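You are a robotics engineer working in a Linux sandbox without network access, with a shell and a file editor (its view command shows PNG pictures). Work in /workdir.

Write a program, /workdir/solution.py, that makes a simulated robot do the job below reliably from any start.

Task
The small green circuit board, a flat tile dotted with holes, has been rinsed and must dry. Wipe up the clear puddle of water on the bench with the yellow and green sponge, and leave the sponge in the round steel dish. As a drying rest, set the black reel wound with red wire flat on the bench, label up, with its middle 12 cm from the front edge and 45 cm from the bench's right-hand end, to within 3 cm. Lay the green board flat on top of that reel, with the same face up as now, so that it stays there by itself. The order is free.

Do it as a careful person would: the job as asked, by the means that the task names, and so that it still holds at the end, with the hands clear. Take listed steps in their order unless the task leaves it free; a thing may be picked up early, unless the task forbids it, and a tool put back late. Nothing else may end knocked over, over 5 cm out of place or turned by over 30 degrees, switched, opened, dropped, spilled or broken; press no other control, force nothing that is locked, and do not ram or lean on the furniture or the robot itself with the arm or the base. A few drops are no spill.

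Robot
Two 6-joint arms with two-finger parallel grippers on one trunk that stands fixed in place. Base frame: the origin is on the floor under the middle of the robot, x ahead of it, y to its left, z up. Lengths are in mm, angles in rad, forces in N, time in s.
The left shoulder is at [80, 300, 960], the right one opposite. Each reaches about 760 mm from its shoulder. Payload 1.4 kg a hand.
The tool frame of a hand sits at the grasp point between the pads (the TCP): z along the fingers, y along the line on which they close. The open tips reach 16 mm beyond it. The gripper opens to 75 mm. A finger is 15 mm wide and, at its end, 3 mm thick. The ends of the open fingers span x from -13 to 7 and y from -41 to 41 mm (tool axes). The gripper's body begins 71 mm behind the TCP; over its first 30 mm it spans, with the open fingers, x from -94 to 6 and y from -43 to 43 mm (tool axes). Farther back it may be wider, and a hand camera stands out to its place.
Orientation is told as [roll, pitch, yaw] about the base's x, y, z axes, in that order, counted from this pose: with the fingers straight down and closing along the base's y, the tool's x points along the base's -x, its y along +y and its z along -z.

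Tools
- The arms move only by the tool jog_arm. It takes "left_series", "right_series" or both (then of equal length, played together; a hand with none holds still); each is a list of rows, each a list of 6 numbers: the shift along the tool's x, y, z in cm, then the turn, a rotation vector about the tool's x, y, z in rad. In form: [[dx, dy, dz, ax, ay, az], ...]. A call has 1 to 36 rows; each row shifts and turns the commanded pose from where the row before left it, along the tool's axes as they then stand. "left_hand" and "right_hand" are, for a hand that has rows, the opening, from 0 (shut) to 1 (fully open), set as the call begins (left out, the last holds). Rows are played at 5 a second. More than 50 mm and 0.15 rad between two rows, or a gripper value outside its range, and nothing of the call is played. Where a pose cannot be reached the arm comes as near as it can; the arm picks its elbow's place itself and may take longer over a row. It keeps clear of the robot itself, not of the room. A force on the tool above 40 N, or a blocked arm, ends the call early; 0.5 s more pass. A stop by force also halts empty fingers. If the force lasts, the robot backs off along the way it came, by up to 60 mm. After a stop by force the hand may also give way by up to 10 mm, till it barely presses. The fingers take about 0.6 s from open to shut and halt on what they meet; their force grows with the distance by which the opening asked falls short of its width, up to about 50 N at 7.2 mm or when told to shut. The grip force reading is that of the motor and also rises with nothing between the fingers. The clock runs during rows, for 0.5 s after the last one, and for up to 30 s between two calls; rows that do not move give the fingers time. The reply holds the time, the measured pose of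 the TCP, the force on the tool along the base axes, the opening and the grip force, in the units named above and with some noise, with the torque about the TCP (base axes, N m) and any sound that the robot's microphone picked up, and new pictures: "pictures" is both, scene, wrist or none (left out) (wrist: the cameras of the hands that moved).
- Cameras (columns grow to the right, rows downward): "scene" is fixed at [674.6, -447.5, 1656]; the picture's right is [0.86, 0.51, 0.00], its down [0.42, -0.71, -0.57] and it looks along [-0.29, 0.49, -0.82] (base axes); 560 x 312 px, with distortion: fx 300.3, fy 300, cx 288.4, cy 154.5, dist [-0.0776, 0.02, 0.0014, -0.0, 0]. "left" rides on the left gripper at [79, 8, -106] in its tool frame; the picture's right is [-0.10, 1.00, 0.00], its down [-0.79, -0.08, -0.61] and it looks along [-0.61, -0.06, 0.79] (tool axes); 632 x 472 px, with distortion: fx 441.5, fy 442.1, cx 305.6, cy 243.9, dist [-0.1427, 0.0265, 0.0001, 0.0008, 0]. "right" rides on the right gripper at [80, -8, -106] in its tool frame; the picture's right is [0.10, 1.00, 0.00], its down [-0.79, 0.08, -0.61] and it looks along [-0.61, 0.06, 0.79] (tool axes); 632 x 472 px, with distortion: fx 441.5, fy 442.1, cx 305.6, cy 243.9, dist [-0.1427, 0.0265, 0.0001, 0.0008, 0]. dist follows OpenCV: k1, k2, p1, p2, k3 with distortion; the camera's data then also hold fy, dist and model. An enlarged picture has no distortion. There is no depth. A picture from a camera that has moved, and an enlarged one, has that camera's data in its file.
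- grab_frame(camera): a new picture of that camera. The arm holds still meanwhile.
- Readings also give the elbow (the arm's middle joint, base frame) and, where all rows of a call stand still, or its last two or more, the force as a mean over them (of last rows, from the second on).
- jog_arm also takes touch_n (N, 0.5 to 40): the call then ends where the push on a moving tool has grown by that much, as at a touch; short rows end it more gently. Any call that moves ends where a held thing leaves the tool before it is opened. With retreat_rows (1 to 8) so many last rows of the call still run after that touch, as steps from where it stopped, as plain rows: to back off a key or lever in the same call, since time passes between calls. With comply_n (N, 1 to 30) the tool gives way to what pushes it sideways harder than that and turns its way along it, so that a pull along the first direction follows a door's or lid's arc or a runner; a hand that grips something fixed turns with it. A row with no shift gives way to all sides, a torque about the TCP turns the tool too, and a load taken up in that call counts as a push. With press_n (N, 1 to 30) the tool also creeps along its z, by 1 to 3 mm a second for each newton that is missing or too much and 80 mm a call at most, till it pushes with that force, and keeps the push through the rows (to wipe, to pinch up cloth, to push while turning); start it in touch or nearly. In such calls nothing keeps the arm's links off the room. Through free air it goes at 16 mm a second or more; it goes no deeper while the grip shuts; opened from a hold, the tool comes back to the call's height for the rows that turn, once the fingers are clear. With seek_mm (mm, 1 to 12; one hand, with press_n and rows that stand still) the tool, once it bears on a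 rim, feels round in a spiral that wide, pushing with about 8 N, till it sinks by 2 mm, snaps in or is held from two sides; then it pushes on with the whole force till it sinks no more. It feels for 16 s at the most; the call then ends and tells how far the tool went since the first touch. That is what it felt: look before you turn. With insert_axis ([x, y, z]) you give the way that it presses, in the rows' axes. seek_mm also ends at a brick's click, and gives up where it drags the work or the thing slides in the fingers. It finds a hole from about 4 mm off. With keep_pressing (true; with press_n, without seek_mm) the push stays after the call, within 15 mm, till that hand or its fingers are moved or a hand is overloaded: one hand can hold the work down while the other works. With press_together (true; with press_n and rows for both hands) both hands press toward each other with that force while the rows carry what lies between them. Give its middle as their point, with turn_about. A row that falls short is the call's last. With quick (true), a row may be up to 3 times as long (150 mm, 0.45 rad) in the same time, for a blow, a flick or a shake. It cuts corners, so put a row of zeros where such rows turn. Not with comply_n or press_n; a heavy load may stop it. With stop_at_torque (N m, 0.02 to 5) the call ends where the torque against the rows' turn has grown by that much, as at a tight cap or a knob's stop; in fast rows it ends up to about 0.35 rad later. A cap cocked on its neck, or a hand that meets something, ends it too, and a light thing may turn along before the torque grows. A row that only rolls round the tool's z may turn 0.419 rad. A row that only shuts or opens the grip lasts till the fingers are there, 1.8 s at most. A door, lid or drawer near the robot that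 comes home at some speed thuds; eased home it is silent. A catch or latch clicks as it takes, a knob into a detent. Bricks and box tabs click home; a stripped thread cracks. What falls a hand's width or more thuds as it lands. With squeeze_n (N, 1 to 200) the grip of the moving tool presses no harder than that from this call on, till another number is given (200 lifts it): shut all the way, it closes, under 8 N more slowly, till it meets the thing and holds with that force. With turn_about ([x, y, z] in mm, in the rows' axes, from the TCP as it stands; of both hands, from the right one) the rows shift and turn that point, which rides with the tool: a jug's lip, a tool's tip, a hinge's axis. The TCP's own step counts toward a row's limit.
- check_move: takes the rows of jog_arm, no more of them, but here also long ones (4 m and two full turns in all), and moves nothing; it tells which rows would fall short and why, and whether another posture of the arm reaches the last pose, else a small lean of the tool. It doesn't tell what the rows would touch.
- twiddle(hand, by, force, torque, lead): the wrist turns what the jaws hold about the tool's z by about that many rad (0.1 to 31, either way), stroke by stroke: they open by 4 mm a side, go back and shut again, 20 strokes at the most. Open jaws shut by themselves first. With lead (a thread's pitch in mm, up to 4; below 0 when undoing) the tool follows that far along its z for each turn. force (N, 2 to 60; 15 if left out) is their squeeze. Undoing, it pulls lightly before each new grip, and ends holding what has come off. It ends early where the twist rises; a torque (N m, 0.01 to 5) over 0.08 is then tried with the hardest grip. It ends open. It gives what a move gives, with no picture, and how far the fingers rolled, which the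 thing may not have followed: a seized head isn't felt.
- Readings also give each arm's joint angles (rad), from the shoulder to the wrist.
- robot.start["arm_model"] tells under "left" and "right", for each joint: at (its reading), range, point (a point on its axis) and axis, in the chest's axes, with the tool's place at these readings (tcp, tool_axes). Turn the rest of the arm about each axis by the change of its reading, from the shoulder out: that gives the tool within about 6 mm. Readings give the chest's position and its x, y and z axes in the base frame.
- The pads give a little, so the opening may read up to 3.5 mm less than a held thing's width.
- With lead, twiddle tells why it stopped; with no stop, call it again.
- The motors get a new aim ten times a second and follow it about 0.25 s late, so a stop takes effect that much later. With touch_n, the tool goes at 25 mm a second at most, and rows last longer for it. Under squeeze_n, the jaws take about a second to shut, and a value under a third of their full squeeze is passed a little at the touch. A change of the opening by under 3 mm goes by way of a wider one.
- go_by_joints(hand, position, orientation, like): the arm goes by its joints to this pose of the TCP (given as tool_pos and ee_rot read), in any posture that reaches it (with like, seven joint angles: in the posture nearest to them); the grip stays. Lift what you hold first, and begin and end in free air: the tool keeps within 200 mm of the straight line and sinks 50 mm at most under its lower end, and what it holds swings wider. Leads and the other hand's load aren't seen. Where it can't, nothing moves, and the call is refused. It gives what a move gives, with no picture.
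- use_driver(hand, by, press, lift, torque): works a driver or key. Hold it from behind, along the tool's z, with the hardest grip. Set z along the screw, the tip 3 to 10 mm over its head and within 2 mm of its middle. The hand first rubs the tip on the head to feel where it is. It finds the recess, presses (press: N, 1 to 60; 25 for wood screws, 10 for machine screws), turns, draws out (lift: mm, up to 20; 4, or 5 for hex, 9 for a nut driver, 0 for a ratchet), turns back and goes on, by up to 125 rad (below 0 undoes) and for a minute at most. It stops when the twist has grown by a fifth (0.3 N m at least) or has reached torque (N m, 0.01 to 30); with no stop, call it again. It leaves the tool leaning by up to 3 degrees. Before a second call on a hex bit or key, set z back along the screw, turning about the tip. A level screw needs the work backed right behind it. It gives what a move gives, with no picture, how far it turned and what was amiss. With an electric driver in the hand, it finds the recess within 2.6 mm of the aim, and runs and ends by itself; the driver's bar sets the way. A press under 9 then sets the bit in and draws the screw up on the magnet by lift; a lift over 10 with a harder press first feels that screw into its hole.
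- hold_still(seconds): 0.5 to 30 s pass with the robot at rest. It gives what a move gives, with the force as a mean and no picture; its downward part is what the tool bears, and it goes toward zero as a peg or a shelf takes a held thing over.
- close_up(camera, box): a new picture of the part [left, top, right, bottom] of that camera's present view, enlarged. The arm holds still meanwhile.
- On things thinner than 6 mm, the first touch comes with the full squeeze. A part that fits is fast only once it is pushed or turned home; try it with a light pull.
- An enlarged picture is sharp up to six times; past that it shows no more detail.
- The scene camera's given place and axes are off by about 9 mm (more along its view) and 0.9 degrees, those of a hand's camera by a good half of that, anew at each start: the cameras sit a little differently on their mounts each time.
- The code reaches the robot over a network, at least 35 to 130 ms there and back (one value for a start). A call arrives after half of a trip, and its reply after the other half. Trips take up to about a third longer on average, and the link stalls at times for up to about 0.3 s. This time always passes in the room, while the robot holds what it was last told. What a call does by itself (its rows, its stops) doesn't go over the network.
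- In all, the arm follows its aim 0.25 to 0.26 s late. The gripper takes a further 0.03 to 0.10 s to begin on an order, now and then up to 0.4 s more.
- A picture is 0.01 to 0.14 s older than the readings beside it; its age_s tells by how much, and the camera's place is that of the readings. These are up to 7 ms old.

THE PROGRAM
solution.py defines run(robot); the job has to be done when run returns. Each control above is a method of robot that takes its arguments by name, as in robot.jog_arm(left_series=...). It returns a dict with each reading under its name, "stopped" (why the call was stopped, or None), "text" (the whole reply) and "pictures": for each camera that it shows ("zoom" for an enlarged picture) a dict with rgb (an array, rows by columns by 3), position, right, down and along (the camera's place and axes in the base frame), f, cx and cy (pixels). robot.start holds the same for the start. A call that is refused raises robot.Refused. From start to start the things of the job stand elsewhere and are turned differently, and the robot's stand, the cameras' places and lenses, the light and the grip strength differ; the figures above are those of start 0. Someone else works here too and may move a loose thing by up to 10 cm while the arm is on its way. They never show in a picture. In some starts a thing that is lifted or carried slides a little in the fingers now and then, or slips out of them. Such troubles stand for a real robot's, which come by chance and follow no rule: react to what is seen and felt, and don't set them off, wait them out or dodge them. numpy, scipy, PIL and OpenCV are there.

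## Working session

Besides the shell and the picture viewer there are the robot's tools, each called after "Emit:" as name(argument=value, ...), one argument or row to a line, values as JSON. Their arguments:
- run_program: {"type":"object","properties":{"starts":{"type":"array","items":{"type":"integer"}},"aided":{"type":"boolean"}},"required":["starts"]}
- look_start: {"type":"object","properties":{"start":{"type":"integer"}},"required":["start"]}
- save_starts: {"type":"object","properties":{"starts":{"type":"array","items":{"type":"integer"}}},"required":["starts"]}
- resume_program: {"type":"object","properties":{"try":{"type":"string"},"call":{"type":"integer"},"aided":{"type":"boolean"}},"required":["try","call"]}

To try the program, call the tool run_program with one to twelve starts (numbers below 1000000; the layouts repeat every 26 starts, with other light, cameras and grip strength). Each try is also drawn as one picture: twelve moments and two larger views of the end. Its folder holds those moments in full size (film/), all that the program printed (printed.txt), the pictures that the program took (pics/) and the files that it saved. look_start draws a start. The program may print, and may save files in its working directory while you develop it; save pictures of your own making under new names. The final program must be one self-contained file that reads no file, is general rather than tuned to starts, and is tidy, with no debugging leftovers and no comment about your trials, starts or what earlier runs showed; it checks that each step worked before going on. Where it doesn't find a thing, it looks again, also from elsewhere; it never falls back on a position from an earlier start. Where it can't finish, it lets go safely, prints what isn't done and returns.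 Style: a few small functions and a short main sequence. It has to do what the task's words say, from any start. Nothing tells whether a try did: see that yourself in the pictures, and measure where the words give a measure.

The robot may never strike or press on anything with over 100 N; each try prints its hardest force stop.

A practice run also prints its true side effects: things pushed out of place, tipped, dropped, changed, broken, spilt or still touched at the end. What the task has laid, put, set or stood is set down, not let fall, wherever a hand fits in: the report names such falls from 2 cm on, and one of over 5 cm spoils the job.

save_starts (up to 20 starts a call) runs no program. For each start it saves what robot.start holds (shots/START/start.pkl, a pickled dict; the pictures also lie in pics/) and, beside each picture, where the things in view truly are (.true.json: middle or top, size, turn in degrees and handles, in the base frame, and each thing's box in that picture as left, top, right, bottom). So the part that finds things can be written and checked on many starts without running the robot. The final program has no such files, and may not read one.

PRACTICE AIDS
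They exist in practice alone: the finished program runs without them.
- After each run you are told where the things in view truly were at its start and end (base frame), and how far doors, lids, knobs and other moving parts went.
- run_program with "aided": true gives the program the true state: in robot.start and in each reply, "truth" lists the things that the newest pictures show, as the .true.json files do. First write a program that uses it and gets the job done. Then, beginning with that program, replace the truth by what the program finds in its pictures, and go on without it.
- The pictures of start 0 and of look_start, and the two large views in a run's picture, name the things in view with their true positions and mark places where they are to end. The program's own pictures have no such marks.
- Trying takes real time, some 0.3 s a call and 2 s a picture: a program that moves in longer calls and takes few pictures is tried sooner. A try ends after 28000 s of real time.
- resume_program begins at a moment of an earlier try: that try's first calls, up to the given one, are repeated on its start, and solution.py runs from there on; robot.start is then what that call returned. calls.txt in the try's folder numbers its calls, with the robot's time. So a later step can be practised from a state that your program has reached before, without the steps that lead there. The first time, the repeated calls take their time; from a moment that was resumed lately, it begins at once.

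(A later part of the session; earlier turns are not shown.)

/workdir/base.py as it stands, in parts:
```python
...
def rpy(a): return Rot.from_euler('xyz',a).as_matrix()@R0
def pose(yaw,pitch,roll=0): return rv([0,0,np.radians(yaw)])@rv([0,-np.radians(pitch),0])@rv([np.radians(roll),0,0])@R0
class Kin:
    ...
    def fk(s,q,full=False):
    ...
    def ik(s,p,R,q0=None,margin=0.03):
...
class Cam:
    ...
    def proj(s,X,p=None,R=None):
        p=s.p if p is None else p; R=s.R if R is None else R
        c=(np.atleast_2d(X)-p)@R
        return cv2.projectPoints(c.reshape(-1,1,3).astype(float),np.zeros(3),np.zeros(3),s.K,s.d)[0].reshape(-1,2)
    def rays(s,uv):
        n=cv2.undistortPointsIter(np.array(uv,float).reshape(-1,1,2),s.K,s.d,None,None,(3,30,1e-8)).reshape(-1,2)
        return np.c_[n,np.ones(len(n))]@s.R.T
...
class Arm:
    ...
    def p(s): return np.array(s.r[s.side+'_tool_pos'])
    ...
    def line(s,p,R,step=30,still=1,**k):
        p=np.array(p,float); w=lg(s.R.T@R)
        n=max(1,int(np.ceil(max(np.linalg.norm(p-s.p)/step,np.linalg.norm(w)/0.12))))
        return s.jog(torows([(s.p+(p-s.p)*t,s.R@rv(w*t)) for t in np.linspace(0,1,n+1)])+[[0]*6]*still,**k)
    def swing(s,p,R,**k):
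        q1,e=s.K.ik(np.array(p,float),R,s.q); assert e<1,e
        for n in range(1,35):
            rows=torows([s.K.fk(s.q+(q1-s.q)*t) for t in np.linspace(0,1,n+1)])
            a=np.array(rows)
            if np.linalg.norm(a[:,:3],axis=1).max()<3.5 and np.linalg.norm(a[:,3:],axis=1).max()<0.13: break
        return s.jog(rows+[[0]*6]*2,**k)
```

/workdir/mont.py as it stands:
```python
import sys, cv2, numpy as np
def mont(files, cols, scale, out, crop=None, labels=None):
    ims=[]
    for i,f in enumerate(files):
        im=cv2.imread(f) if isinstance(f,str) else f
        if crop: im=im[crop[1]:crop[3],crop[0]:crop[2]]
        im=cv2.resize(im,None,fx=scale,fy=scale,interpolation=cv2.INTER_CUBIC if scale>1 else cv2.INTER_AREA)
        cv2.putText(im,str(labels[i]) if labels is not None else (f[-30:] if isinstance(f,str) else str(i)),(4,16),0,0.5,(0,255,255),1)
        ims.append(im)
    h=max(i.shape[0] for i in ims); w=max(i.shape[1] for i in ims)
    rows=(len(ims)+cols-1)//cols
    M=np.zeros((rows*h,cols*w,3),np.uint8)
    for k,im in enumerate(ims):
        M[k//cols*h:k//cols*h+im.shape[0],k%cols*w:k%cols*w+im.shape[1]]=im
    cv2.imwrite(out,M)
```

View /workdir/v/a.png

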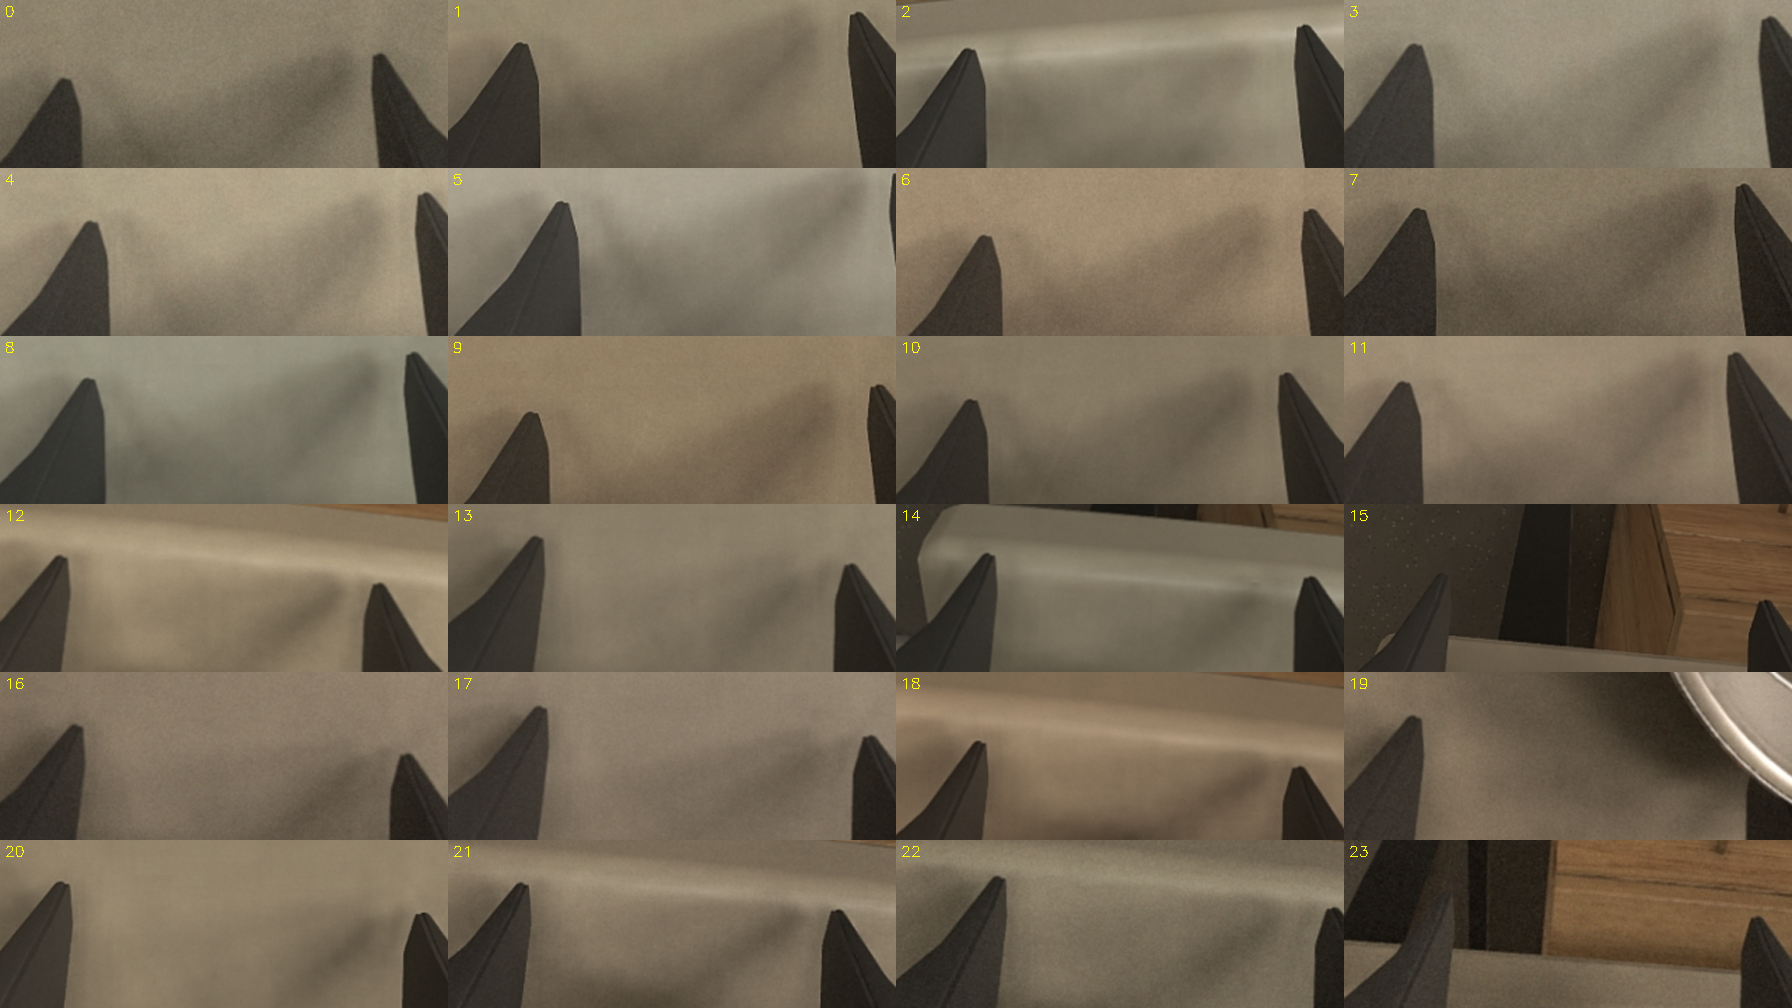

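```bash
cd /workdir; df -h . | tail -1; python3 - <<'E'
from base import *
L=pickle.load(open('runs/004_start3/log.pkl','rb')); K=Kin(L[0],'left')
print(np.array([K.fk(r['left_joint angles'])[0]-r['left_tool_pos'] for r,*_ in L[1:]]).round(1)[:6])
im=cv2.imread('runs/004_start3/pics/002_left.png')[...,::-1]; print(np.abs(im.astype(int)-L[1][0]['pictures']['left']['rgb']).max())
E
cat > rec.py <<'E'


class _Rec:
    def __init__(s, robot):
        s._r = robot; s.start = robot.start; s.Refused = robot.Refused; s.log = [('start', {}, s._strip(robot.start))]
    def _strip(s, r):
        r = dict(r); r['pictures'] = {c: {k: v for k, v in p.items() if k != 'rgb'} for c, p in r.get('pictures', {}).items()}
        return r
    def __getattr__(s, name):
        def call(**k):
            r = getattr(s._r, name)(**k); s.log.append((name, k, s._strip(r))); return r
        return call


_run = run
def run(robot):
    import pickle, builtins
    rec = _Rec(robot); out = open('dbg.txt', 'w')
    builtins.dbg = lambda *a: print(len(rec.log) - 1, *a, file=out, flush=True)
    try: _run(rec)
    finally: pickle.dump(rec.log, open('log.pkl', 'wb'))
E
cat > exp2.py <<'E'
CP={'left':np.array([79,8,-106.]),'right':np.array([80,-8,-106.])}
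def run(robot):
    T={t['name']:np.array(t['centre'],float) for t in robot.start['truth'] if 'centre' in t}
    S,D,W,B=[T[n] for n in ('sponge','steel parts dish','red wire reel','green practice board')]
    U=B+[-140,30,-4]
    A={h:Arm(robot,h) for h in ('left','right')}
    for h in A: A[h].line(A[h].p+[0,0,70],A[h].R)
    A['left'].swing([270,330,1000],pose(0,0),pictures='wrist'); dbg('lookout left')
    A['right'].swing([290,-300,1010],pose(0,0),pictures='both'); dbg('lookout right')
    sc=Cam(robot.start['pictures']['scene'])
    def zoom(name,c,P,r,tag):
        u=c.proj(P+np.array([[x,y,0] for x in (-r[0],r[0]) for y in (-r[1],r[1])])); H,Wd=c.rgb.shape[:2]
        robot.close_up(camera=name,box=[int(max(0,u[:,0].min())),int(max(0,u[:,1].min())),int(min(Wd,u[:,0].max())),int(min(H,u[:,1].max()))]); dbg('zoom',name,tag)
    zoom('scene',sc,np.array([480,130,860]),(170,200),'wide'); zoom('scene',sc,np.array([480,-170,860]),(170,200),'wide')
    for P,r,t in ((S,90,'sponge'),(W,60,'reel'),(B,70,'board'),(U,90,'puddle')): zoom('scene',sc,P,(r,r),t)
    def view(h,P,dist,tag,pmin=-10,yaw=None,ang=27,z=None):
        a=A[h]
        if yaw is None: yaw=np.degrees(np.arctan2(P[1]-(300 if h=='left' else -300),P[0]-60))
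        for pitch in range(pmin,50,5):
            R=pose(yaw,pitch); p=P-R@(CP[h]*[1,0,1]+dist*np.array([-np.sin(np.radians(ang)),0,np.cos(np.radians(ang))]))
            if a.K.ik(p,R,a.q,0.05)[1]<0.5 and p[2]>925:
                r=a.swing(p,R,pictures='wrist'); dbg('view',h,tag,p.round(),round(yaw),pitch)
                if z: zoom(h,Cam(r['pictures'][h]),P,(z,z),tag)
                return
        dbg('noview',h,tag)
    view('right',D,300,'dish'); view('right',S,300,'sponge'); view('right',B,380,'board',z=70); view('right',U,300,'puddle'); view('right',S,200,'sponge',25)
    A['right'].swing([290,-300,1010],pose(0,0))
    view('left',U,300,'puddle');view('left',B,280,'board',z=70); view('left',W,280,'reel');view('left',W,210,'reel',15,yaw=-30); view('left',B,200,'board',25,yaw=0)
E
cat base.py exp2.py rec.py > solution.py
```

```text
/dev/vda        252G  1.7G   80G   3% /
[[-0.1 -0.5  0.2]
 [ 0.2  0.4  0.5]
 [ 0.2  0.4 -0.2]
 [ 0.2  0.   0.7]
 [ 0.4  0.4  0.1]
 [ 0.3  0.2  0.1]]
0
```

Emit:
run_program(
  starts=[2,5,9,12,21,22,26,31],
  aided=true,
)

```text
start 2: the program ran to its end; ended at 32 s after 22 calls; force stops 0; side effects: sponge was laid on the spill, not wiped over it; picture: runs/005_start2/film.png
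truly, at the start (base frame, mm): sponge middle [609.0, -47.0, 876.0]; steel parts dish middle [460.0, -112.0, 881.0], turned -5.0 degrees; red wire reel middle [580.0, 260.0, 875.0], turned -90.0 degrees; green practice board middle [620.0, 140.0, 864.0], turned -90.0 degrees; rechargeable aa cell middle [700.0, 250.0, 867.0], turned 8.0 degrees; rechargeable aa cell middle [695.0, 195.0, 867.0], turned 40.0 degrees; rechargeable aa cell middle [715.0, 285.0, 867.0], turned -18.0 degrees; rechargeable aa cell middle [750.0, 210.0, 867.0], turned -65.0 degrees; cross screwdriver middle [700.0, 50.0, 875.0], turned -85.0 degrees; scale power button middle [827.0, 220.0, 888.0], slid to -0.0 (shut 0.0, open 2.0); marker pen middle [765.0, 50.0, 869.0], turned -76.0 degrees
truly, at the end (base frame, mm): sponge middle [609.0, -47.0, 876.0]; steel parts dish middle [460.0, -112.0, 881.0], turned -5.0 degrees; red wire reel middle [580.0, 260.0, 875.0], turned -90.0 degrees; green practice board middle [620.0, 140.0, 864.0], turned -90.0 degrees; rechargeable aa cell middle [700.0, 250.0, 867.0], turned 8.0 degrees; rechargeable aa cell middle [715.0, 285.0, 867.0], turned -18.0 degrees; rechargeable aa cell middle [695.0, 195.0, 867.0], turned 40.0 degrees; tester spring contact middle [705.0, 395.0, 894.0], slid to -0.0 (shut 0.0, open 5.0); cell test button middle [730.0, 358.0, 891.0], slid to -0.0 (shut 0.0, open 2.0); cell tester middle [730.0, 380.0, 880.0], turned -90.0 degrees; rechargeable aa cell middle [750.0, 210.0, 867.0], turned -65.0 degrees; cross screwdriver middle [700.0, 50.0, 875.0], turned -85.0 degrees; scale power button middle [827.0, 220.0, 888.0], slid to -0.0 (shut 0.0, open 2.0); scale tare button middle [827.0, 160.0, 888.0], slid to -0.0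 (shut 0.0, open 2.0); marker pen middle [765.0, 50.0, 869.0], turned -76.0 degrees; charger spring contact middle [865.0, 380.0, 896.0], slid to -0.0 (shut 0.0, open 5.0)
truly, parts that move: scale power button slides from 0 (shut) to 2 (open) mm: -0 at the start, -0 to -0 on the way, -0 at the end; scale tare button slides from 0 (shut) to 2 (open) mm: -0 at the start, -0 to -0 on the way, -0 at the end; tester spring contact slides from 0 (shut) to 5 (open) mm: -0 at the start, -0 to -0 on the way, -0 at the end; cell test button slides from 0 (shut) to 2 (open) mm: -0 at the start, -0 to -0 on the way, -0 at the end; charger spring contact slides from 0 (shut) to 5 (open) mm: -0 at the start, -0 to -0 on the way, -0 at the end

start 5: the program ran to its end; ended at 29 s after 22 calls; force stops 0; side effects: sponge was laid on the spill, not wiped over it; picture: runs/005_start5/film.png
truly, at the start (base frame, mm): sponge middle [444.0, -23.0, 876.0]; steel parts dish middle [377.0, -190.0, 881.0], turned -67.0 degrees; red wire reel middle [480.0, 210.0, 875.0], turned -90.0 degrees; lab bench top top [450.0, 350.0, 860.0], turned -90.0 degrees; green practice board middle [520.0, 90.0, 864.0], turned -90.0 degrees; rechargeable aa cell middle [600.0, 200.0, 867.0], turned 8.0 degrees; rechargeable aa cell middle [615.0, 235.0, 867.0], turned -18.0 degrees; cell tester middle [630.0, 330.0, 880.0], turned -90.0 degrees; 680 ohm resistor strip middle [600.0, 430.0, 861.0], turned -73.0 degrees; rechargeable aa cell middle [595.0, 145.0, 867.0], turned 40.0 degrees; rechargeable aa cell middle [650.0, 160.0, 867.0], turned -65.0 degrees; insulating tape middle [680.0, 440.0, 869.0], turned -90.0 degrees; safety goggles middle [780.0, -100.0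, 897.0], turned -90.0 degrees; cross screwdriver middle [600.0, 0.0, 875.0], turned -85.0 degrees; marker pen middle [665.0, 0.0, 869.0], turned -76.0 degrees; pliers middle [613.0, 578.0, 868.0], turned -80.0 degrees
truly, at the end (base frame, mm): sponge middle [444.0, -23.0, 876.0]; steel parts dish middle [377.0, -190.0, 881.0], turned -67.0 degrees; red wire reel middle [480.0, 210.0, 875.0], turned -90.0 degrees; lab bench top top [450.0, 350.0, 860.0], turned -90.0 degrees; green practice board middle [520.0, 90.0, 864.0], turned -90.0 degrees; rechargeable aa cell middle [600.0, 200.0, 867.0], turned 8.0 degrees; rechargeable aa cell middle [595.0, 145.0, 867.0], turned 40.0 degrees; cell test button middle [630.0, 308.0, 891.0], slid to -0.0 (shut 0.0, open 2.0); cell tester middle [630.0, 330.0, 880.0], turned -90.0 degrees; rechargeable aa cell middle [650.0, 160.0, 867.0], turned -65.0 degrees; cross screwdriver middle [600.0, 0.0, 875.0], turned -85.0 degrees; scale power button middle [727.0, 170.0, 888.0], slid to -0.0 (shut 0.0, open 2.0); scale tare button middle [727.0, 110.0, 888.0], slid to -0.0 (shut 0.0, open 2.0); marker pen middle [665.0, 0.0, 869.0], turned -76.0 degrees; charger spring contact middle [765.0, 330.0, 896.0], slid to -0.0 (shut 0.0, open 5.0); bench scale middle [790.0, 140.0, 874.0], turned -90.0 degrees
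truly, parts that move: tester spring contact slides from 0 (shut) to 5 (open) mm: -0 at the start, -0 to -0 on the way, -0 at the end; cell test button slides from 0 (shut) to 2 (open) mm: -0 at the start, -0 to -0 on the way, -0 at the end; scale tare button slides from 0 (shut) to 2 (open) mm: -0 at the start, -0 to -0 on the way, -0 at the end; scale power button slides from 0 (shut) to 2 (open) mm: -0 at the start, -0 to -0 on the way, -0 at the end; charger spring contact slides from 0 (shut) to 5 (open) mm: -0 at the start, -0 to -0 on the way, -0 at the end
REACH ['right hand out of reach, approached as far as the arm can: row 3 (row 3: joint 4 at its end (1 is at the shoulder); short by 25.0 mm and 0.0 rad)']

start 9: the program ran to its end; ended at 28 s after 22 calls; force stops 0; side effects: sponge was laid on the spill, not wiped over it; picture: runs/005_start9/film.png
truly, at the start (base frame, mm): sponge middle [437.0, -12.0, 876.0]; steel parts dish middle [448.0, -247.0, 881.0], turned 42.0 degrees; red wire reel middle [480.0, 210.0, 875.0], turned -90.0 degrees; green practice board middle [520.0, 90.0, 864.0], turned -90.0 degrees; rechargeable aa cell middle [600.0, 200.0, 867.0], turned 8.0 degrees; rechargeable aa cell middle [615.0, 235.0, 867.0], turned -18.0 degrees; cell tester middle [630.0, 330.0, 880.0], turned -90.0 degrees; 680 ohm resistor strip middle [600.0, 430.0, 861.0], turned -73.0 degrees; rechargeable aa cell middle [595.0, 145.0, 867.0], turned 40.0 degrees; rechargeable aa cell middle [650.0, 160.0, 867.0], turned -65.0 degrees; insulating tape middle [680.0, 440.0, 869.0], turned -90.0 degrees; cross screwdriver middle [600.0, 0.0, 875.0], turned -85.0 degrees; scale power button middle [727.0, 170.0, 888.0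], slid to -0.0 (shut 0.0, open 2.0); pliers middle [613.0, 578.0, 868.0], turned -80.0 degrees; scale tare button middle [727.0, 110.0, 888.0], slid to -0.0 (shut 0.0, open 2.0); cell charger middle [790.0, 330.0, 881.0], turned -90.0 degrees
truly, at the end (base frame, mm): sponge middle [437.0, -12.0, 876.0]; steel parts dish middle [448.0, -247.0, 881.0], turned 42.0 degrees; red wire reel middle [480.0, 210.0, 875.0], turned -90.0 degrees; lab bench top top [450.0, 350.0, 860.0], turned -90.0 degrees; green practice board middle [520.0, 90.0, 864.0], turned -90.0 degrees; rechargeable aa cell middle [600.0, 200.0, 867.0], turned 8.0 degrees; rechargeable aa cell middle [615.0, 235.0, 867.0], turned -18.0 degrees; rechargeable aa cell middle [595.0, 145.0, 867.0], turned 40.0 degrees; tester spring contact middle [605.0, 345.0, 894.0], slid to -0.0 (shut 0.0, open 5.0); cell test button middle [630.0, 308.0, 891.0], slid to -0.0 (shut 0.0, open 2.0); cell tester middle [630.0, 330.0, 880.0], turned -90.0 degrees; rechargeable aa cell middle [650.0, 160.0, 867.0], turned -65.0 degrees; 680 ohm resistor strip middle [600.0, 430.0, 861.0], turned -73.0 degrees; cross screwdriver middle [600.0, 0.0, 875.0], turned -85.0 degrees; scale power button middle [727.0, 170.0, 888.0], slid to -0.0 (shut 0.0, open 2.0); scale tare button middle [727.0, 110.0, 888.0], slid to -0.0 (shut 0.0, open 2.0)
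truly, parts that move: scale power button slides from 0 (shut) to 2 (open) mm: -0 at the start, -0 to -0 on the way, -0 at the end; scale tare button slides from 0 (shut) to 2 (open) mm: -0 at the start, -0 to -0 on the way, -0 at the end; cell test button slides from 0 (shut) to 2 (open) mm: -0 at the start, -0 to -0 on the way, -0 at the end; tester spring contact slides from 0 (shut) to 5 (open) mm: -0 at the start, -0 to -0 on the way, -0 at the end

start 12: the program ran to its end; ended at 30 s after 22 calls; force stops 0; side effects: sponge was laid on the spill, not wiped over it; picture: runs/005_start12/film.png
truly, at the start (base frame, mm): sponge middle [518.0, -84.0, 876.0]; steel parts dish middle [406.0, -290.0, 881.0], turned -84.0 degrees; red wire reel middle [530.0, 160.0, 875.0], turned -90.0 degrees; lab bench top top [500.0, 300.0, 860.0], turned -90.0 degrees; green practice board middle [570.0, 40.0, 864.0], turned -90.0 degrees; tester spring contact middle [655.0, 295.0, 894.0], slid to -0.0 (shut 0.0, open 5.0); 680 ohm resistor strip middle [650.0, 380.0, 861.0], turned -73.0 degrees; cell tester middle [680.0, 280.0, 880.0], turned -90.0 degrees; cell test button middle [680.0, 258.0, 891.0], slid to -0.0 (shut 0.0, open 2.0); rechargeable aa cell middle [665.0, 185.0, 867.0], turned -18.0 degrees; rechargeable aa cell middle [650.0, 150.0, 867.0], turned 8.0 degrees; cross screwdriver middle [650.0, -50.0, 875.0], turned -85.0 degrees; rechargeable aa cell middle [645.0, 95.0, 867.0], turned 40.0 degrees; marker pen middle [715.0, -50.0, 869.0], turned -76.0 degrees; safety goggles middle [830.0, -150.0, 897.0], turned -90.0 degrees; insulating tape middle [730.0, 390.0, 869.0], turned -90.0 degrees
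truly, at the end (base frame, mm): sponge middle [518.0, -84.0, 876.0]; steel parts dish middle [406.0, -290.0, 881.0], turned -84.0 degrees; red wire reel middle [530.0, 160.0, 875.0], turned -90.0 degrees; lab bench top top [500.0, 300.0, 860.0], turned -90.0 degrees; green practice board middle [570.0, 40.0, 864.0], turned -90.0 degrees; rechargeable aa cell middle [650.0, 150.0, 867.0], turned 8.0 degrees; rechargeable aa cell middle [645.0, 95.0, 867.0], turned 40.0 degrees; rechargeable aa cell middle [665.0, 185.0, 867.0], turned -18.0 degrees; tester spring contact middle [655.0, 295.0, 894.0], slid to -0.0 (shut 0.0, open 5.0); cell test button middle [680.0, 258.0, 891.0], slid to -0.0 (shut 0.0, open 2.0); cell tester middle [680.0, 280.0, 880.0], turned -90.0 degrees; rechargeable aa cell middle [700.0, 110.0, 867.0], turned -65.0 degrees; 680 ohm resistor strip middle [650.0, 380.0, 861.0], turned -73.0 degrees; cross screwdriver middle [650.0, -50.0, 875.0], turned -85.0 degrees; scale power button middle [777.0, 120.0, 888.0], slid to -0.0 (shut 0.0, open 2.0); scale tare button middle [777.0, 60.0, 888.0], slid to -0.0 (shut 0.0, open 2.0)
truly, parts that move: tester spring contact slides from 0 (shut) to 5 (open) mm: -0 at the start, -0 to -0 on the way, -0 at the end; cell test button slides from 0 (shut) to 2 (open) mm: -0 at the start, -0 to -0 on the way, -0 at the end; scale tare button slides from 0 (shut) to 2 (open) mm: -0 at the start, -0 to -0 on the way, -0 at the end; scale power button slides from 0 (shut) to 2 (open) mm: -0 at the start, -0 to -0 on the way, -0 at the end
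REACH ['right hand out of reach, approached as far as the arm can: row 3 (row 3: joint 4 at its end (1 is at the shoulder); short by 24.0 mm and 0.0 rad)']

start 21: the program ran to its end; ended at 28 s after 22 calls; force stops 0; side effects: sponge was laid on the spill, not wiped over it; picture: runs/005_start21/film.png
truly, at the start (base frame, mm): sponge middle [409.0, -49.0, 876.0]; steel parts dish middle [484.0, -234.0, 881.0], turned 167.0 degrees; red wire reel middle [480.0, 210.0, 875.0], turned -90.0 degrees; lab bench top top [450.0, 350.0, 860.0], turned -90.0 degrees; green practice board middle [520.0, 90.0, 864.0], turned -90.0 degrees; rechargeable aa cell middle [600.0, 200.0, 867.0], turned 8.0 degrees; rechargeable aa cell middle [615.0, 235.0, 867.0], turned -18.0 degrees; cell tester middle [630.0, 330.0, 880.0], turned -90.0 degrees; 680 ohm resistor strip middle [600.0, 430.0, 861.0], turned -73.0 degrees; rechargeable aa cell middle [595.0, 145.0, 867.0], turned 40.0 degrees; cross screwdriver middle [600.0, 0.0, 875.0], turned -85.0 degrees; pliers middle [613.0, 578.0, 868.0], turned -80.0 degrees
truly, at the end (base frame, mm): sponge middle [409.0, -49.0, 876.0]; steel parts dish middle [484.0, -234.0, 881.0], turned 167.0 degrees; red wire reel middle [480.0, 210.0, 875.0], turned -90.0 degrees; lab bench top top [450.0, 350.0, 860.0], turned -90.0 degrees; green practice board middle [520.0, 90.0, 864.0], turned -90.0 degrees; rechargeable aa cell middle [600.0, 200.0, 867.0], turned 8.0 degrees; rechargeable aa cell middle [615.0, 235.0, 867.0], turned -18.0 degrees; rechargeable aa cell middle [595.0, 145.0, 867.0], turned 40.0 degrees; tester spring contact middle [605.0, 345.0, 894.0], slid to -0.0 (shut 0.0,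 open 5.0); cell test button middle [630.0, 308.0, 891.0], slid to -0.0 (shut 0.0, open 2.0); cell tester middle [630.0, 330.0, 880.0], turned -90.0 degrees; rechargeable aa cell middle [650.0, 160.0, 867.0], turned -65.0 degrees; 680 ohm resistor strip middle [600.0, 430.0, 861.0], turned -73.0 degrees; cross screwdriver middle [600.0, 0.0, 875.0], turned -85.0 degrees; scale power button middle [727.0, 170.0, 888.0], slid to -0.0 (shut 0.0, open 2.0); scale tare button middle [727.0, 110.0, 888.0], slid to -0.0 (shut 0.0, open 2.0)
truly, parts that move: cell test button slides from 0 (shut) to 2 (open) mm: -0 at the start, -0 to -0 on the way, -0 at the end; tester spring contact slides from 0 (shut) to 5 (open) mm: -0 at the start, -0 to -0 on the way, -0 at the end; scale tare button slides from 0 (shut) to 2 (open) mm: -0 at the start, -0 to -0 on the way, -0 at the end; scale power button slides from 0 (shut) to 2 (open) mm: -0 at the start, -0 to -0 on the way, -0 at the end

start 22: the program ran to its end; ended at 30 s after 22 calls; force stops 0; side effects: sponge was laid on the spill, not wiped over it; picture: runs/005_start22/film.png
truly, at the start (base frame, mm): sponge middle [516.0, 33.0, 876.0]; steel parts dish middle [515.0, -171.0, 881.0], turned -125.0 degrees; red wire reel middle [580.0, 260.0, 875.0], turned -90.0 degrees; lab bench top top [550.0, 400.0, 860.0], turned -90.0 degrees; green practice board middle [620.0, 140.0, 864.0], turned -90.0 degrees; rechargeable aa cell middle [700.0, 250.0, 867.0], turned 8.0 degrees; rechargeable aa cell middle [695.0, 195.0, 867.0], turned 40.0 degrees; rechargeable aa cell middle [715.0, 285.0, 867.0], turned -18.0 degrees; cell tester middle [730.0, 380.0, 880.0], turned -90.0 degrees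; 680 ohm resistor strip middle [700.0, 480.0, 861.0], turned -73.0 degrees; rechargeable aa cell middle [750.0, 210.0, 867.0], turned -65.0 degrees; cross screwdriver middle [700.0, 50.0, 875.0], turned -85.0 degrees; insulating tape middle [780.0, 490.0, 869.0], turned -90.0 degrees; scale power button middle [827.0, 220.0, 888.0], slid to -0.0 (shut 0.0, open 2.0); marker pen middle [765.0, 50.0, 869.0], turned -76.0 degrees
truly, at the end (base frame, mm): sponge middle [516.0, 33.0, 876.0]; steel parts dish middle [515.0, -171.0, 881.0], turned -125.0 degrees; red wire reel middle [580.0, 260.0, 875.0], turned -90.0 degrees; lab bench top top [550.0, 400.0, 860.0], turned -90.0 degrees; green practice board middle [620.0, 140.0, 864.0], turned -90.0 degrees; rechargeable aa cell middle [700.0, 250.0, 867.0], turned 8.0 degrees; rechargeable aa cell middle [715.0, 285.0, 867.0], turned -18.0 degrees; rechargeable aa cell middle [695.0, 195.0, 867.0], turned 40.0 degrees; tester spring contact middle [705.0, 395.0, 894.0], slid to -0.0 (shut 0.0, open 5.0); cell test button middle [730.0, 358.0, 891.0], slid to -0.0 (shut 0.0, open 2.0); cell tester middle [730.0, 380.0, 880.0], turned -90.0 degrees; rechargeable aa cell middle [750.0, 210.0, 867.0], turned -65.0 degrees; 680 ohm resistor strip middle [700.0, 480.0, 861.0], turned -73.0 degrees; cross screwdriver middle [700.0, 50.0, 875.0], turned -85.0 degrees; scale power button middle [827.0, 220.0, 888.0], slid to -0.0 (shut 0.0, open 2.0); scale tare button middle [827.0, 160.0, 888.0], slid to -0.0 (shut 0.0, open 2.0)
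truly, parts that move: scale power button slides from 0 (shut) to 2 (open) mm: -0 at the start, -0 to -0 on the way, -0 at the end; scale tare button slides from 0 (shut) to 2 (open) mm: -0 at the start, -0 to -0 on the way, -0 at the end; cell test button slides from 0 (shut) to 2 (open) mm: -0 at the start, -0 to -0 on the way, -0 at the end; tester spring contact slides from 0 (shut) to 5 (open) mm: -0 at the start, -0 to -0 on the way, -0 at the end

start 26: the program ran to its end; ended at 27 s after 22 calls; force stops 0; side effects: sponge was laid on the spill, not wiped over it; picture: runs/005_start26/film.png
truly, at the start (base frame, mm): sponge middle [482.0, -38.0, 876.0]; steel parts dish middle [446.0, -239.0, 881.0], turned 70.0 degrees; red wire reel middle [480.0, 210.0, 875.0], turned -90.0 degrees; green practice board middle [520.0, 90.0, 864.0], turned -90.0 degrees; rechargeable aa cell middle [600.0, 200.0, 867.0], turned 8.0 degrees; rechargeable aa cell middle [615.0, 235.0, 867.0], turned -18.0 degrees; cell tester middle [630.0, 330.0, 880.0], turned -90.0 degrees; 680 ohm resistor strip middle [600.0, 430.0, 861.0], turned -73.0 degrees; rechargeable aa cell middle [595.0, 145.0, 867.0], turned 40.0 degrees; rechargeable aa cell middle [650.0, 160.0, 867.0], turned -65.0 degrees; insulating tape middle [680.0, 440.0, 869.0], turned -90.0 degrees; cross screwdriver middle [600.0, 0.0, 875.0], turned -85.0 degrees; scale power button middle [727.0, 170.0, 888.0], slid to -0.0 (shut 0.0, open 2.0); pliers middle [613.0, 578.0, 868.0], turned -80.0 degrees; scale tare button middle [727.0, 110.0, 888.0], slid to -0.0 (shut 0.0, open 2.0); cell charger middle [790.0, 330.0, 881.0], turned -90.0 degrees
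truly, at the end (base frame, mm): sponge middle [482.0, -38.0, 876.0]; steel parts dish middle [446.0, -239.0, 881.0], turned 70.0 degrees; red wire reel middle [480.0, 210.0, 875.0], turned -90.0 degrees; green practice board middle [520.0, 90.0, 864.0], turned -90.0 degrees; rechargeable aa cell middle [600.0, 200.0, 867.0], turned 8.0 degrees; rechargeable aa cell middle [615.0, 235.0, 867.0], turned -18.0 degrees; rechargeable aa cell middle [595.0, 145.0, 867.0], turned 40.0 degrees; tester spring contact middle [605.0, 345.0, 894.0], slid to -0.0 (shut 0.0, open 5.0); cell test button middle [630.0, 308.0, 891.0], slid to -0.0 (shut 0.0, open 2.0); cell tester middle [630.0, 330.0, 880.0], turned -90.0 degrees; rechargeable aa cell middle [650.0, 160.0, 867.0], turned -65.0 degrees; 680 ohm resistor strip middle [600.0, 430.0, 861.0], turned -73.0 degrees; cross screwdriver middle [600.0, 0.0, 875.0], turned -85.0 degrees; scale power button middle [727.0, 170.0, 888.0], slid to -0.0 (shut 0.0, open 2.0); scale tare button middle [727.0, 110.0, 888.0], slid to -0.0 (shut 0.0, open 2.0); insulating tape middle [680.0, 440.0, 869.0], turned -90.0 degrees
truly, parts that move: scale power button slides from 0 (shut) to 2 (open) mm: -0 at the start, -0 to -0 on the way, -0 at the end; scale tare button slides from 0 (shut) to 2 (open) mm: -0 at the start, -0 to -0 on the way, -0 at the end; tester spring contact slides from 0 (shut) to 5 (open) mm: -0 at the start, -0 to -0 on the way, -0 at the end; cell test button slides from 0 (shut) to 2 (open) mm: -0 at the start, -0 to -0 on the way, -0 at the end

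start 31: the program ran to its end; ended at 28 s after 22 calls; force stops 0; side effects: sponge was laid on the spill, not wiped over it; picture: runs/005_start31/film.png
truly, at the start (base frame, mm): sponge middle [444.0, -23.0, 876.0]; steel parts dish middle [377.0, -190.0, 881.0], turned -67.0 degrees; red wire reel middle [480.0, 210.0, 875.0], turned -90.0 degrees; lab bench top top [450.0, 350.0, 860.0], turned -90.0 degrees; green practice board middle [520.0, 90.0, 864.0], turned -90.0 degrees; rechargeable aa cell middle [600.0, 200.0, 867.0], turned 8.0 degrees; rechargeable aa cell middle [615.0, 235.0, 867.0], turned -18.0 degrees; cell tester middle [630.0, 330.0, 880.0], turned -90.0 degrees; 680 ohm resistor strip middle [600.0, 430.0, 861.0], turned -73.0 degrees; rechargeable aa cell middle [595.0, 145.0, 867.0], turned 40.0 degrees; rechargeable aa cell middle [650.0, 160.0, 867.0], turned -65.0 degrees; insulating tape middle [680.0, 440.0, 869.0], turned -90.0 degrees; safety goggles middle [780.0, -100.0, 897.0], turned -90.0 degrees; cross screwdriver middle [600.0, 0.0, 875.0], turned -85.0 degrees; marker pen middle [665.0, 0.0, 869.0], turned -76.0 degrees; pliers middle [613.0, 578.0, 868.0], turned -80.0 degrees
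truly, at the end (base frame, mm): sponge middle [444.0, -23.0, 876.0]; steel parts dish middle [377.0, -190.0, 881.0], turned -67.0 degrees; red wire reel middle [480.0, 210.0, 875.0], turned -90.0 degrees; green practice board middle [520.0, 90.0, 864.0], turned -90.0 degrees; rechargeable aa cell middle [600.0, 200.0, 867.0], turned 8.0 degrees; rechargeable aa cell middle [615.0, 235.0, 867.0], turned -18.0 degrees; rechargeable aa cell middle [595.0, 145.0, 867.0], turned 40.0 degrees; cell test button middle [630.0, 308.0, 891.0], slid to -0.0 (shut 0.0, open 2.0); cell tester middle [630.0, 330.0, 880.0], turned -90.0 degrees; rechargeable aa cell middle [650.0, 160.0, 867.0], turned -65.0 degrees; 680 ohm resistor strip middle [600.0, 430.0, 861.0], turned -73.0 degrees; cross screwdriver middle [600.0, 0.0, 875.0], turned -85.0 degrees; scale power button middle [727.0, 170.0, 888.0], slid to -0.0 (shut 0.0, open 2.0); scale tare button middle [727.0, 110.0, 888.0], slid to -0.0 (shut 0.0, open 2.0); insulating tape middle [680.0, 440.0, 869.0], turned -90.0 degrees; marker pen middle [665.0, 0.0, 869.0], turned -76.0 degrees
truly, parts that move: tester spring contact slides from 0 (shut) to 5 (open) mm: -0 at the start, -0 to -0 on the way, -0 at the end; cell test button slides from 0 (shut) to 2 (open) mm: -0 at the start, -0 to -0 on the way, -0 at the end; scale tare button slides from 0 (shut) to 2 (open) mm: -0 at the start, -0 to -0 on the way, -0 at the end; scale power button slides from 0 (shut) to 2 (open) mm: -0 at the start, -0 to -0 on the way, -0 at the end
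REACH ['right hand out of reach, approached as far as the arm can: row 3 (row 3: joint 4 at its end (1 is at the shoulder); short by 24.0 mm and 0.0 rad)']
```

```bash
cd /workdir; cat runs/005_start22/dbg.txt | tr '\n' ';'; python3 -c "
from mont import *
import glob
fs=sorted(glob.glob('runs/005_start22/pics/*.png'))[3:]
mont(fs,5,0.6,'v/a.png',labels=[f[-13:-4] for f in fs])
mont([f'runs/005_start{s}/pics/004_right.png' for s in (2,5,9,12,21,22,26,31)],4,0.7,'v/b.png')
"
```

```text
3 lookout left;4 lookout right;5 zoom scene wide;6 zoom scene wide;7 zoom scene sponge;8 zoom scene reel;9 zoom scene board;10 zoom scene puddle;11 view right dish [ 423. -197. 1022.] 16 15;12 view right sponge [ 429.  -31. 1008.] 36 20;13 view right board [ 466.   19. 1019.] 38 30;14 zoom right board;15 view right puddle [401.  81. 982.] 48 25;16 view right sponge [483.   9. 937.] 36 25;18 view left puddle [ 399.  195. 1009.] -17 10;19 view left board [529. 166. 982.] -16 20;20 zoom left board;21 view left reel [ 497.  266. 1001.] -4 15;22 view left reel [548. 278. 949.] -30 15;22 noview left board;
```

View /workdir/v/a.png

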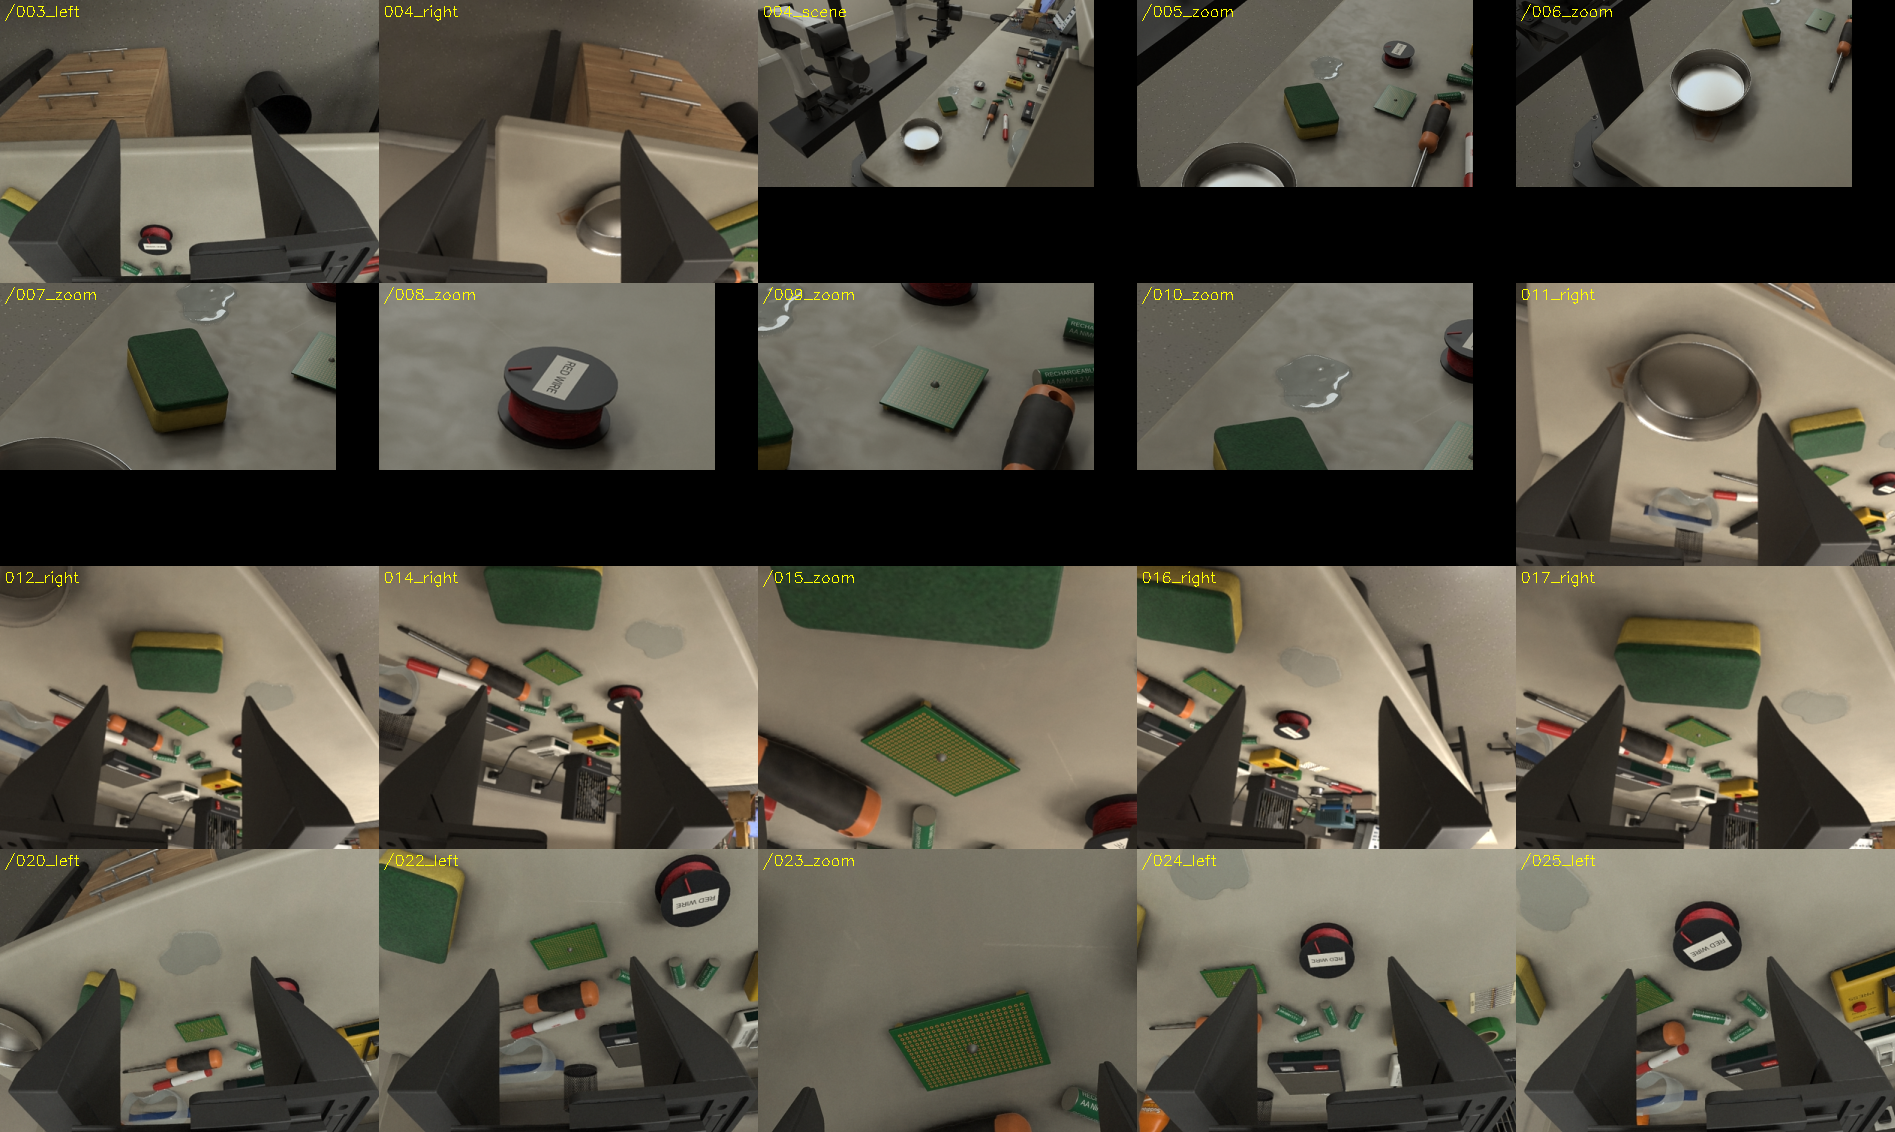

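View /workdir/v/b.png

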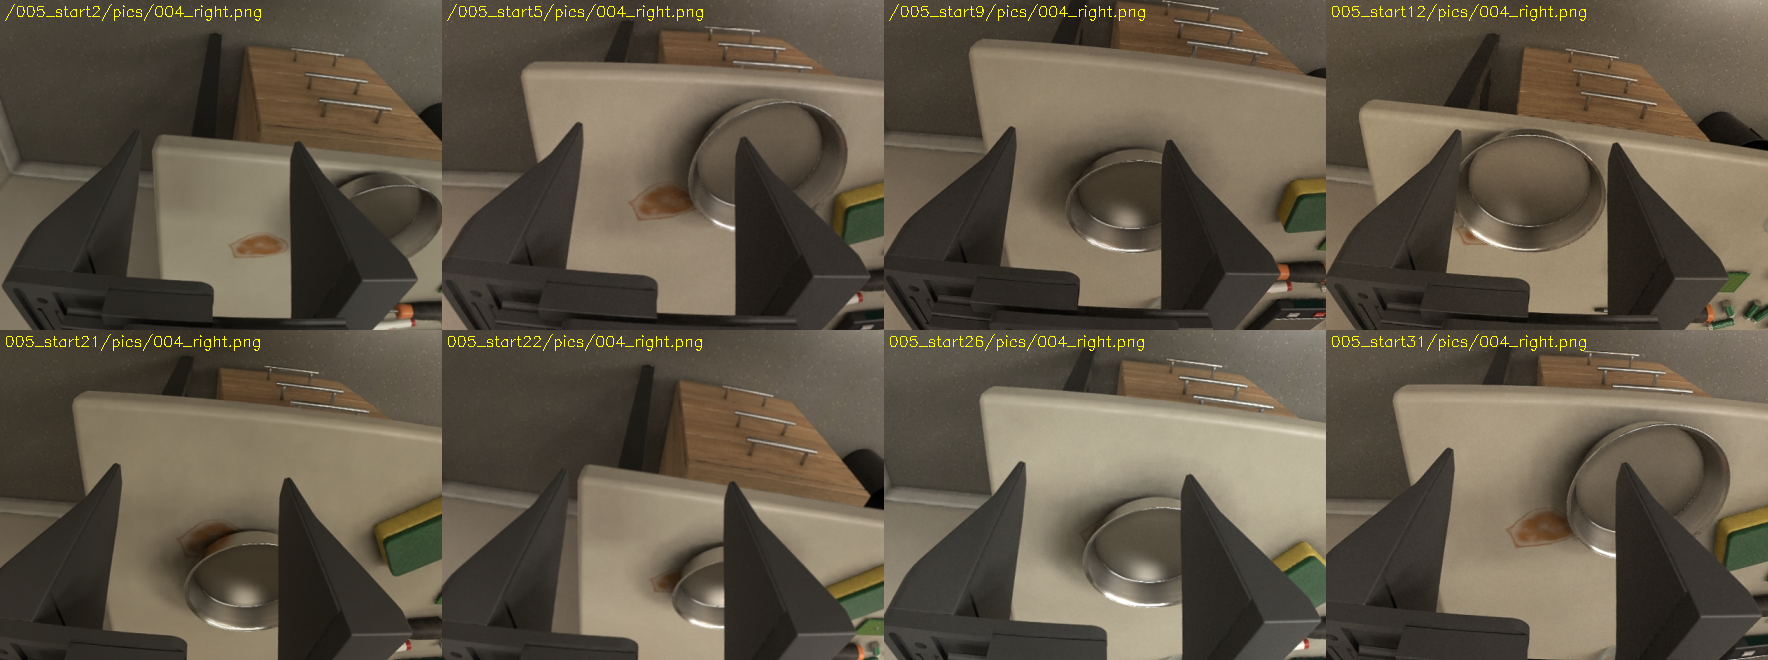

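```bash
cd /workdir; cat > tips.py <<'E'
from base import *
from mont import mont
np.set_printoptions(linewidth=200,suppress=True)
def tips(rgb):
    g=cv2.GaussianBlur(rgb.astype(np.float32).mean(2),(0,0),0.8)
    out=[]
    for seed,(a,b) in (((130,340),(110,290)),((450,340),(330,520))):
        fin=np.median(g[seed[1]-8:seed[1]+8,seed[0]-8:seed[0]+8]); bg=np.median(g[120:200,250:350])
        m=(g<(fin+bg)/2).astype(np.uint8); m[350:]=0
        n,l=cv2.connectedComponents(m); k=l==l[seed[1],seed[0]]
        ys,xs=np.nonzero(k); y0=ys.min(); t=ys<y0+6
        out.append((xs[t].mean(),ys[t].mean()))
    return np.array(out)
if __name__=='__main__':
  for h in ('left','right'):
    P=[]
    for s in range(40):
        d=pickle.load(open(f'shots/{s}/start.pkl','rb')); c=Cam(d['pictures'][h]); t=tips(c.rgb)
        if not(195<t[1,0]-t[0,0]<270 and abs(abs(t[1,1]-t[0,1])-20)<8): continue
        R=rpy(d[h+'_ee_rot']); o=R.T@(c.p-d[h+'_tool_pos']); r=c.rays(t)@R
        P.append((o+r*((15-o[2])/r[:,2])[:,None]).ravel())
    P=np.array(P); print(h,len(P),P.mean(0).round(1),P.std(0).round(1),o.round(2),(R.T@c.R).round(3))
    print((P[:,4]-P[:,1]).round(0))
  ims=[]
  for f in ('runs/005_start22/pics/022_left.png','runs/005_start22/pics/016_right.png'):
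    ims.append(cv2.imread(f))
    for x in range(0,632,50): cv2.line(ims[-1],(x,0),(x,472),(255,200,0),1)
    for x in range(0,472,50): cv2.line(ims[-1],(0,x),(632,x),(255,200,0),1)
    print(tips(cv2.imread(f)))
  mont(ims,2,1.3,'v/a.png')
E
python3 tips.py
```

```text
left 37 [  3.4 -40.6  15.    3.6  38.3  15. ] [3.6 3.4 0.  3.7 3.4 0. ] [  80.17    8.03 -107.14] [[-0.098 -0.788 -0.607]
 [ 0.995 -0.078 -0.058]
 [-0.001 -0.61   0.792]]
[77. 79. 80. 83. 79. 69. 79. 76. 76. 84. 76. 78. 81. 86. 79. 85. 79. 67. 80. 80. 77. 76. 75. 78. 85. 74. 81. 79. 75. 85. 75. 77. 83. 86. 78. 82. 80.]
right 18 [  6.2 -39.3  15.    5.9  37.9  15. ] [3.4 3.5 0.  3.4 4.  0. ] [  79.25   -7.74 -105.45] [[ 0.094 -0.788 -0.609]
 [ 0.996  0.072  0.06 ]
 [-0.003 -0.612  0.791]]
[74. 72. 76. 76. 83. 73. 77. 77. 80. 78. 78. 77. 78. 80. 81. 82. 74. 74.]
[[186.62745098 203.03921569]
 [424.13333333 183.06666667]]
[[108.18627451 172.14705882]
 [414.87719298 219.98245614]]
```

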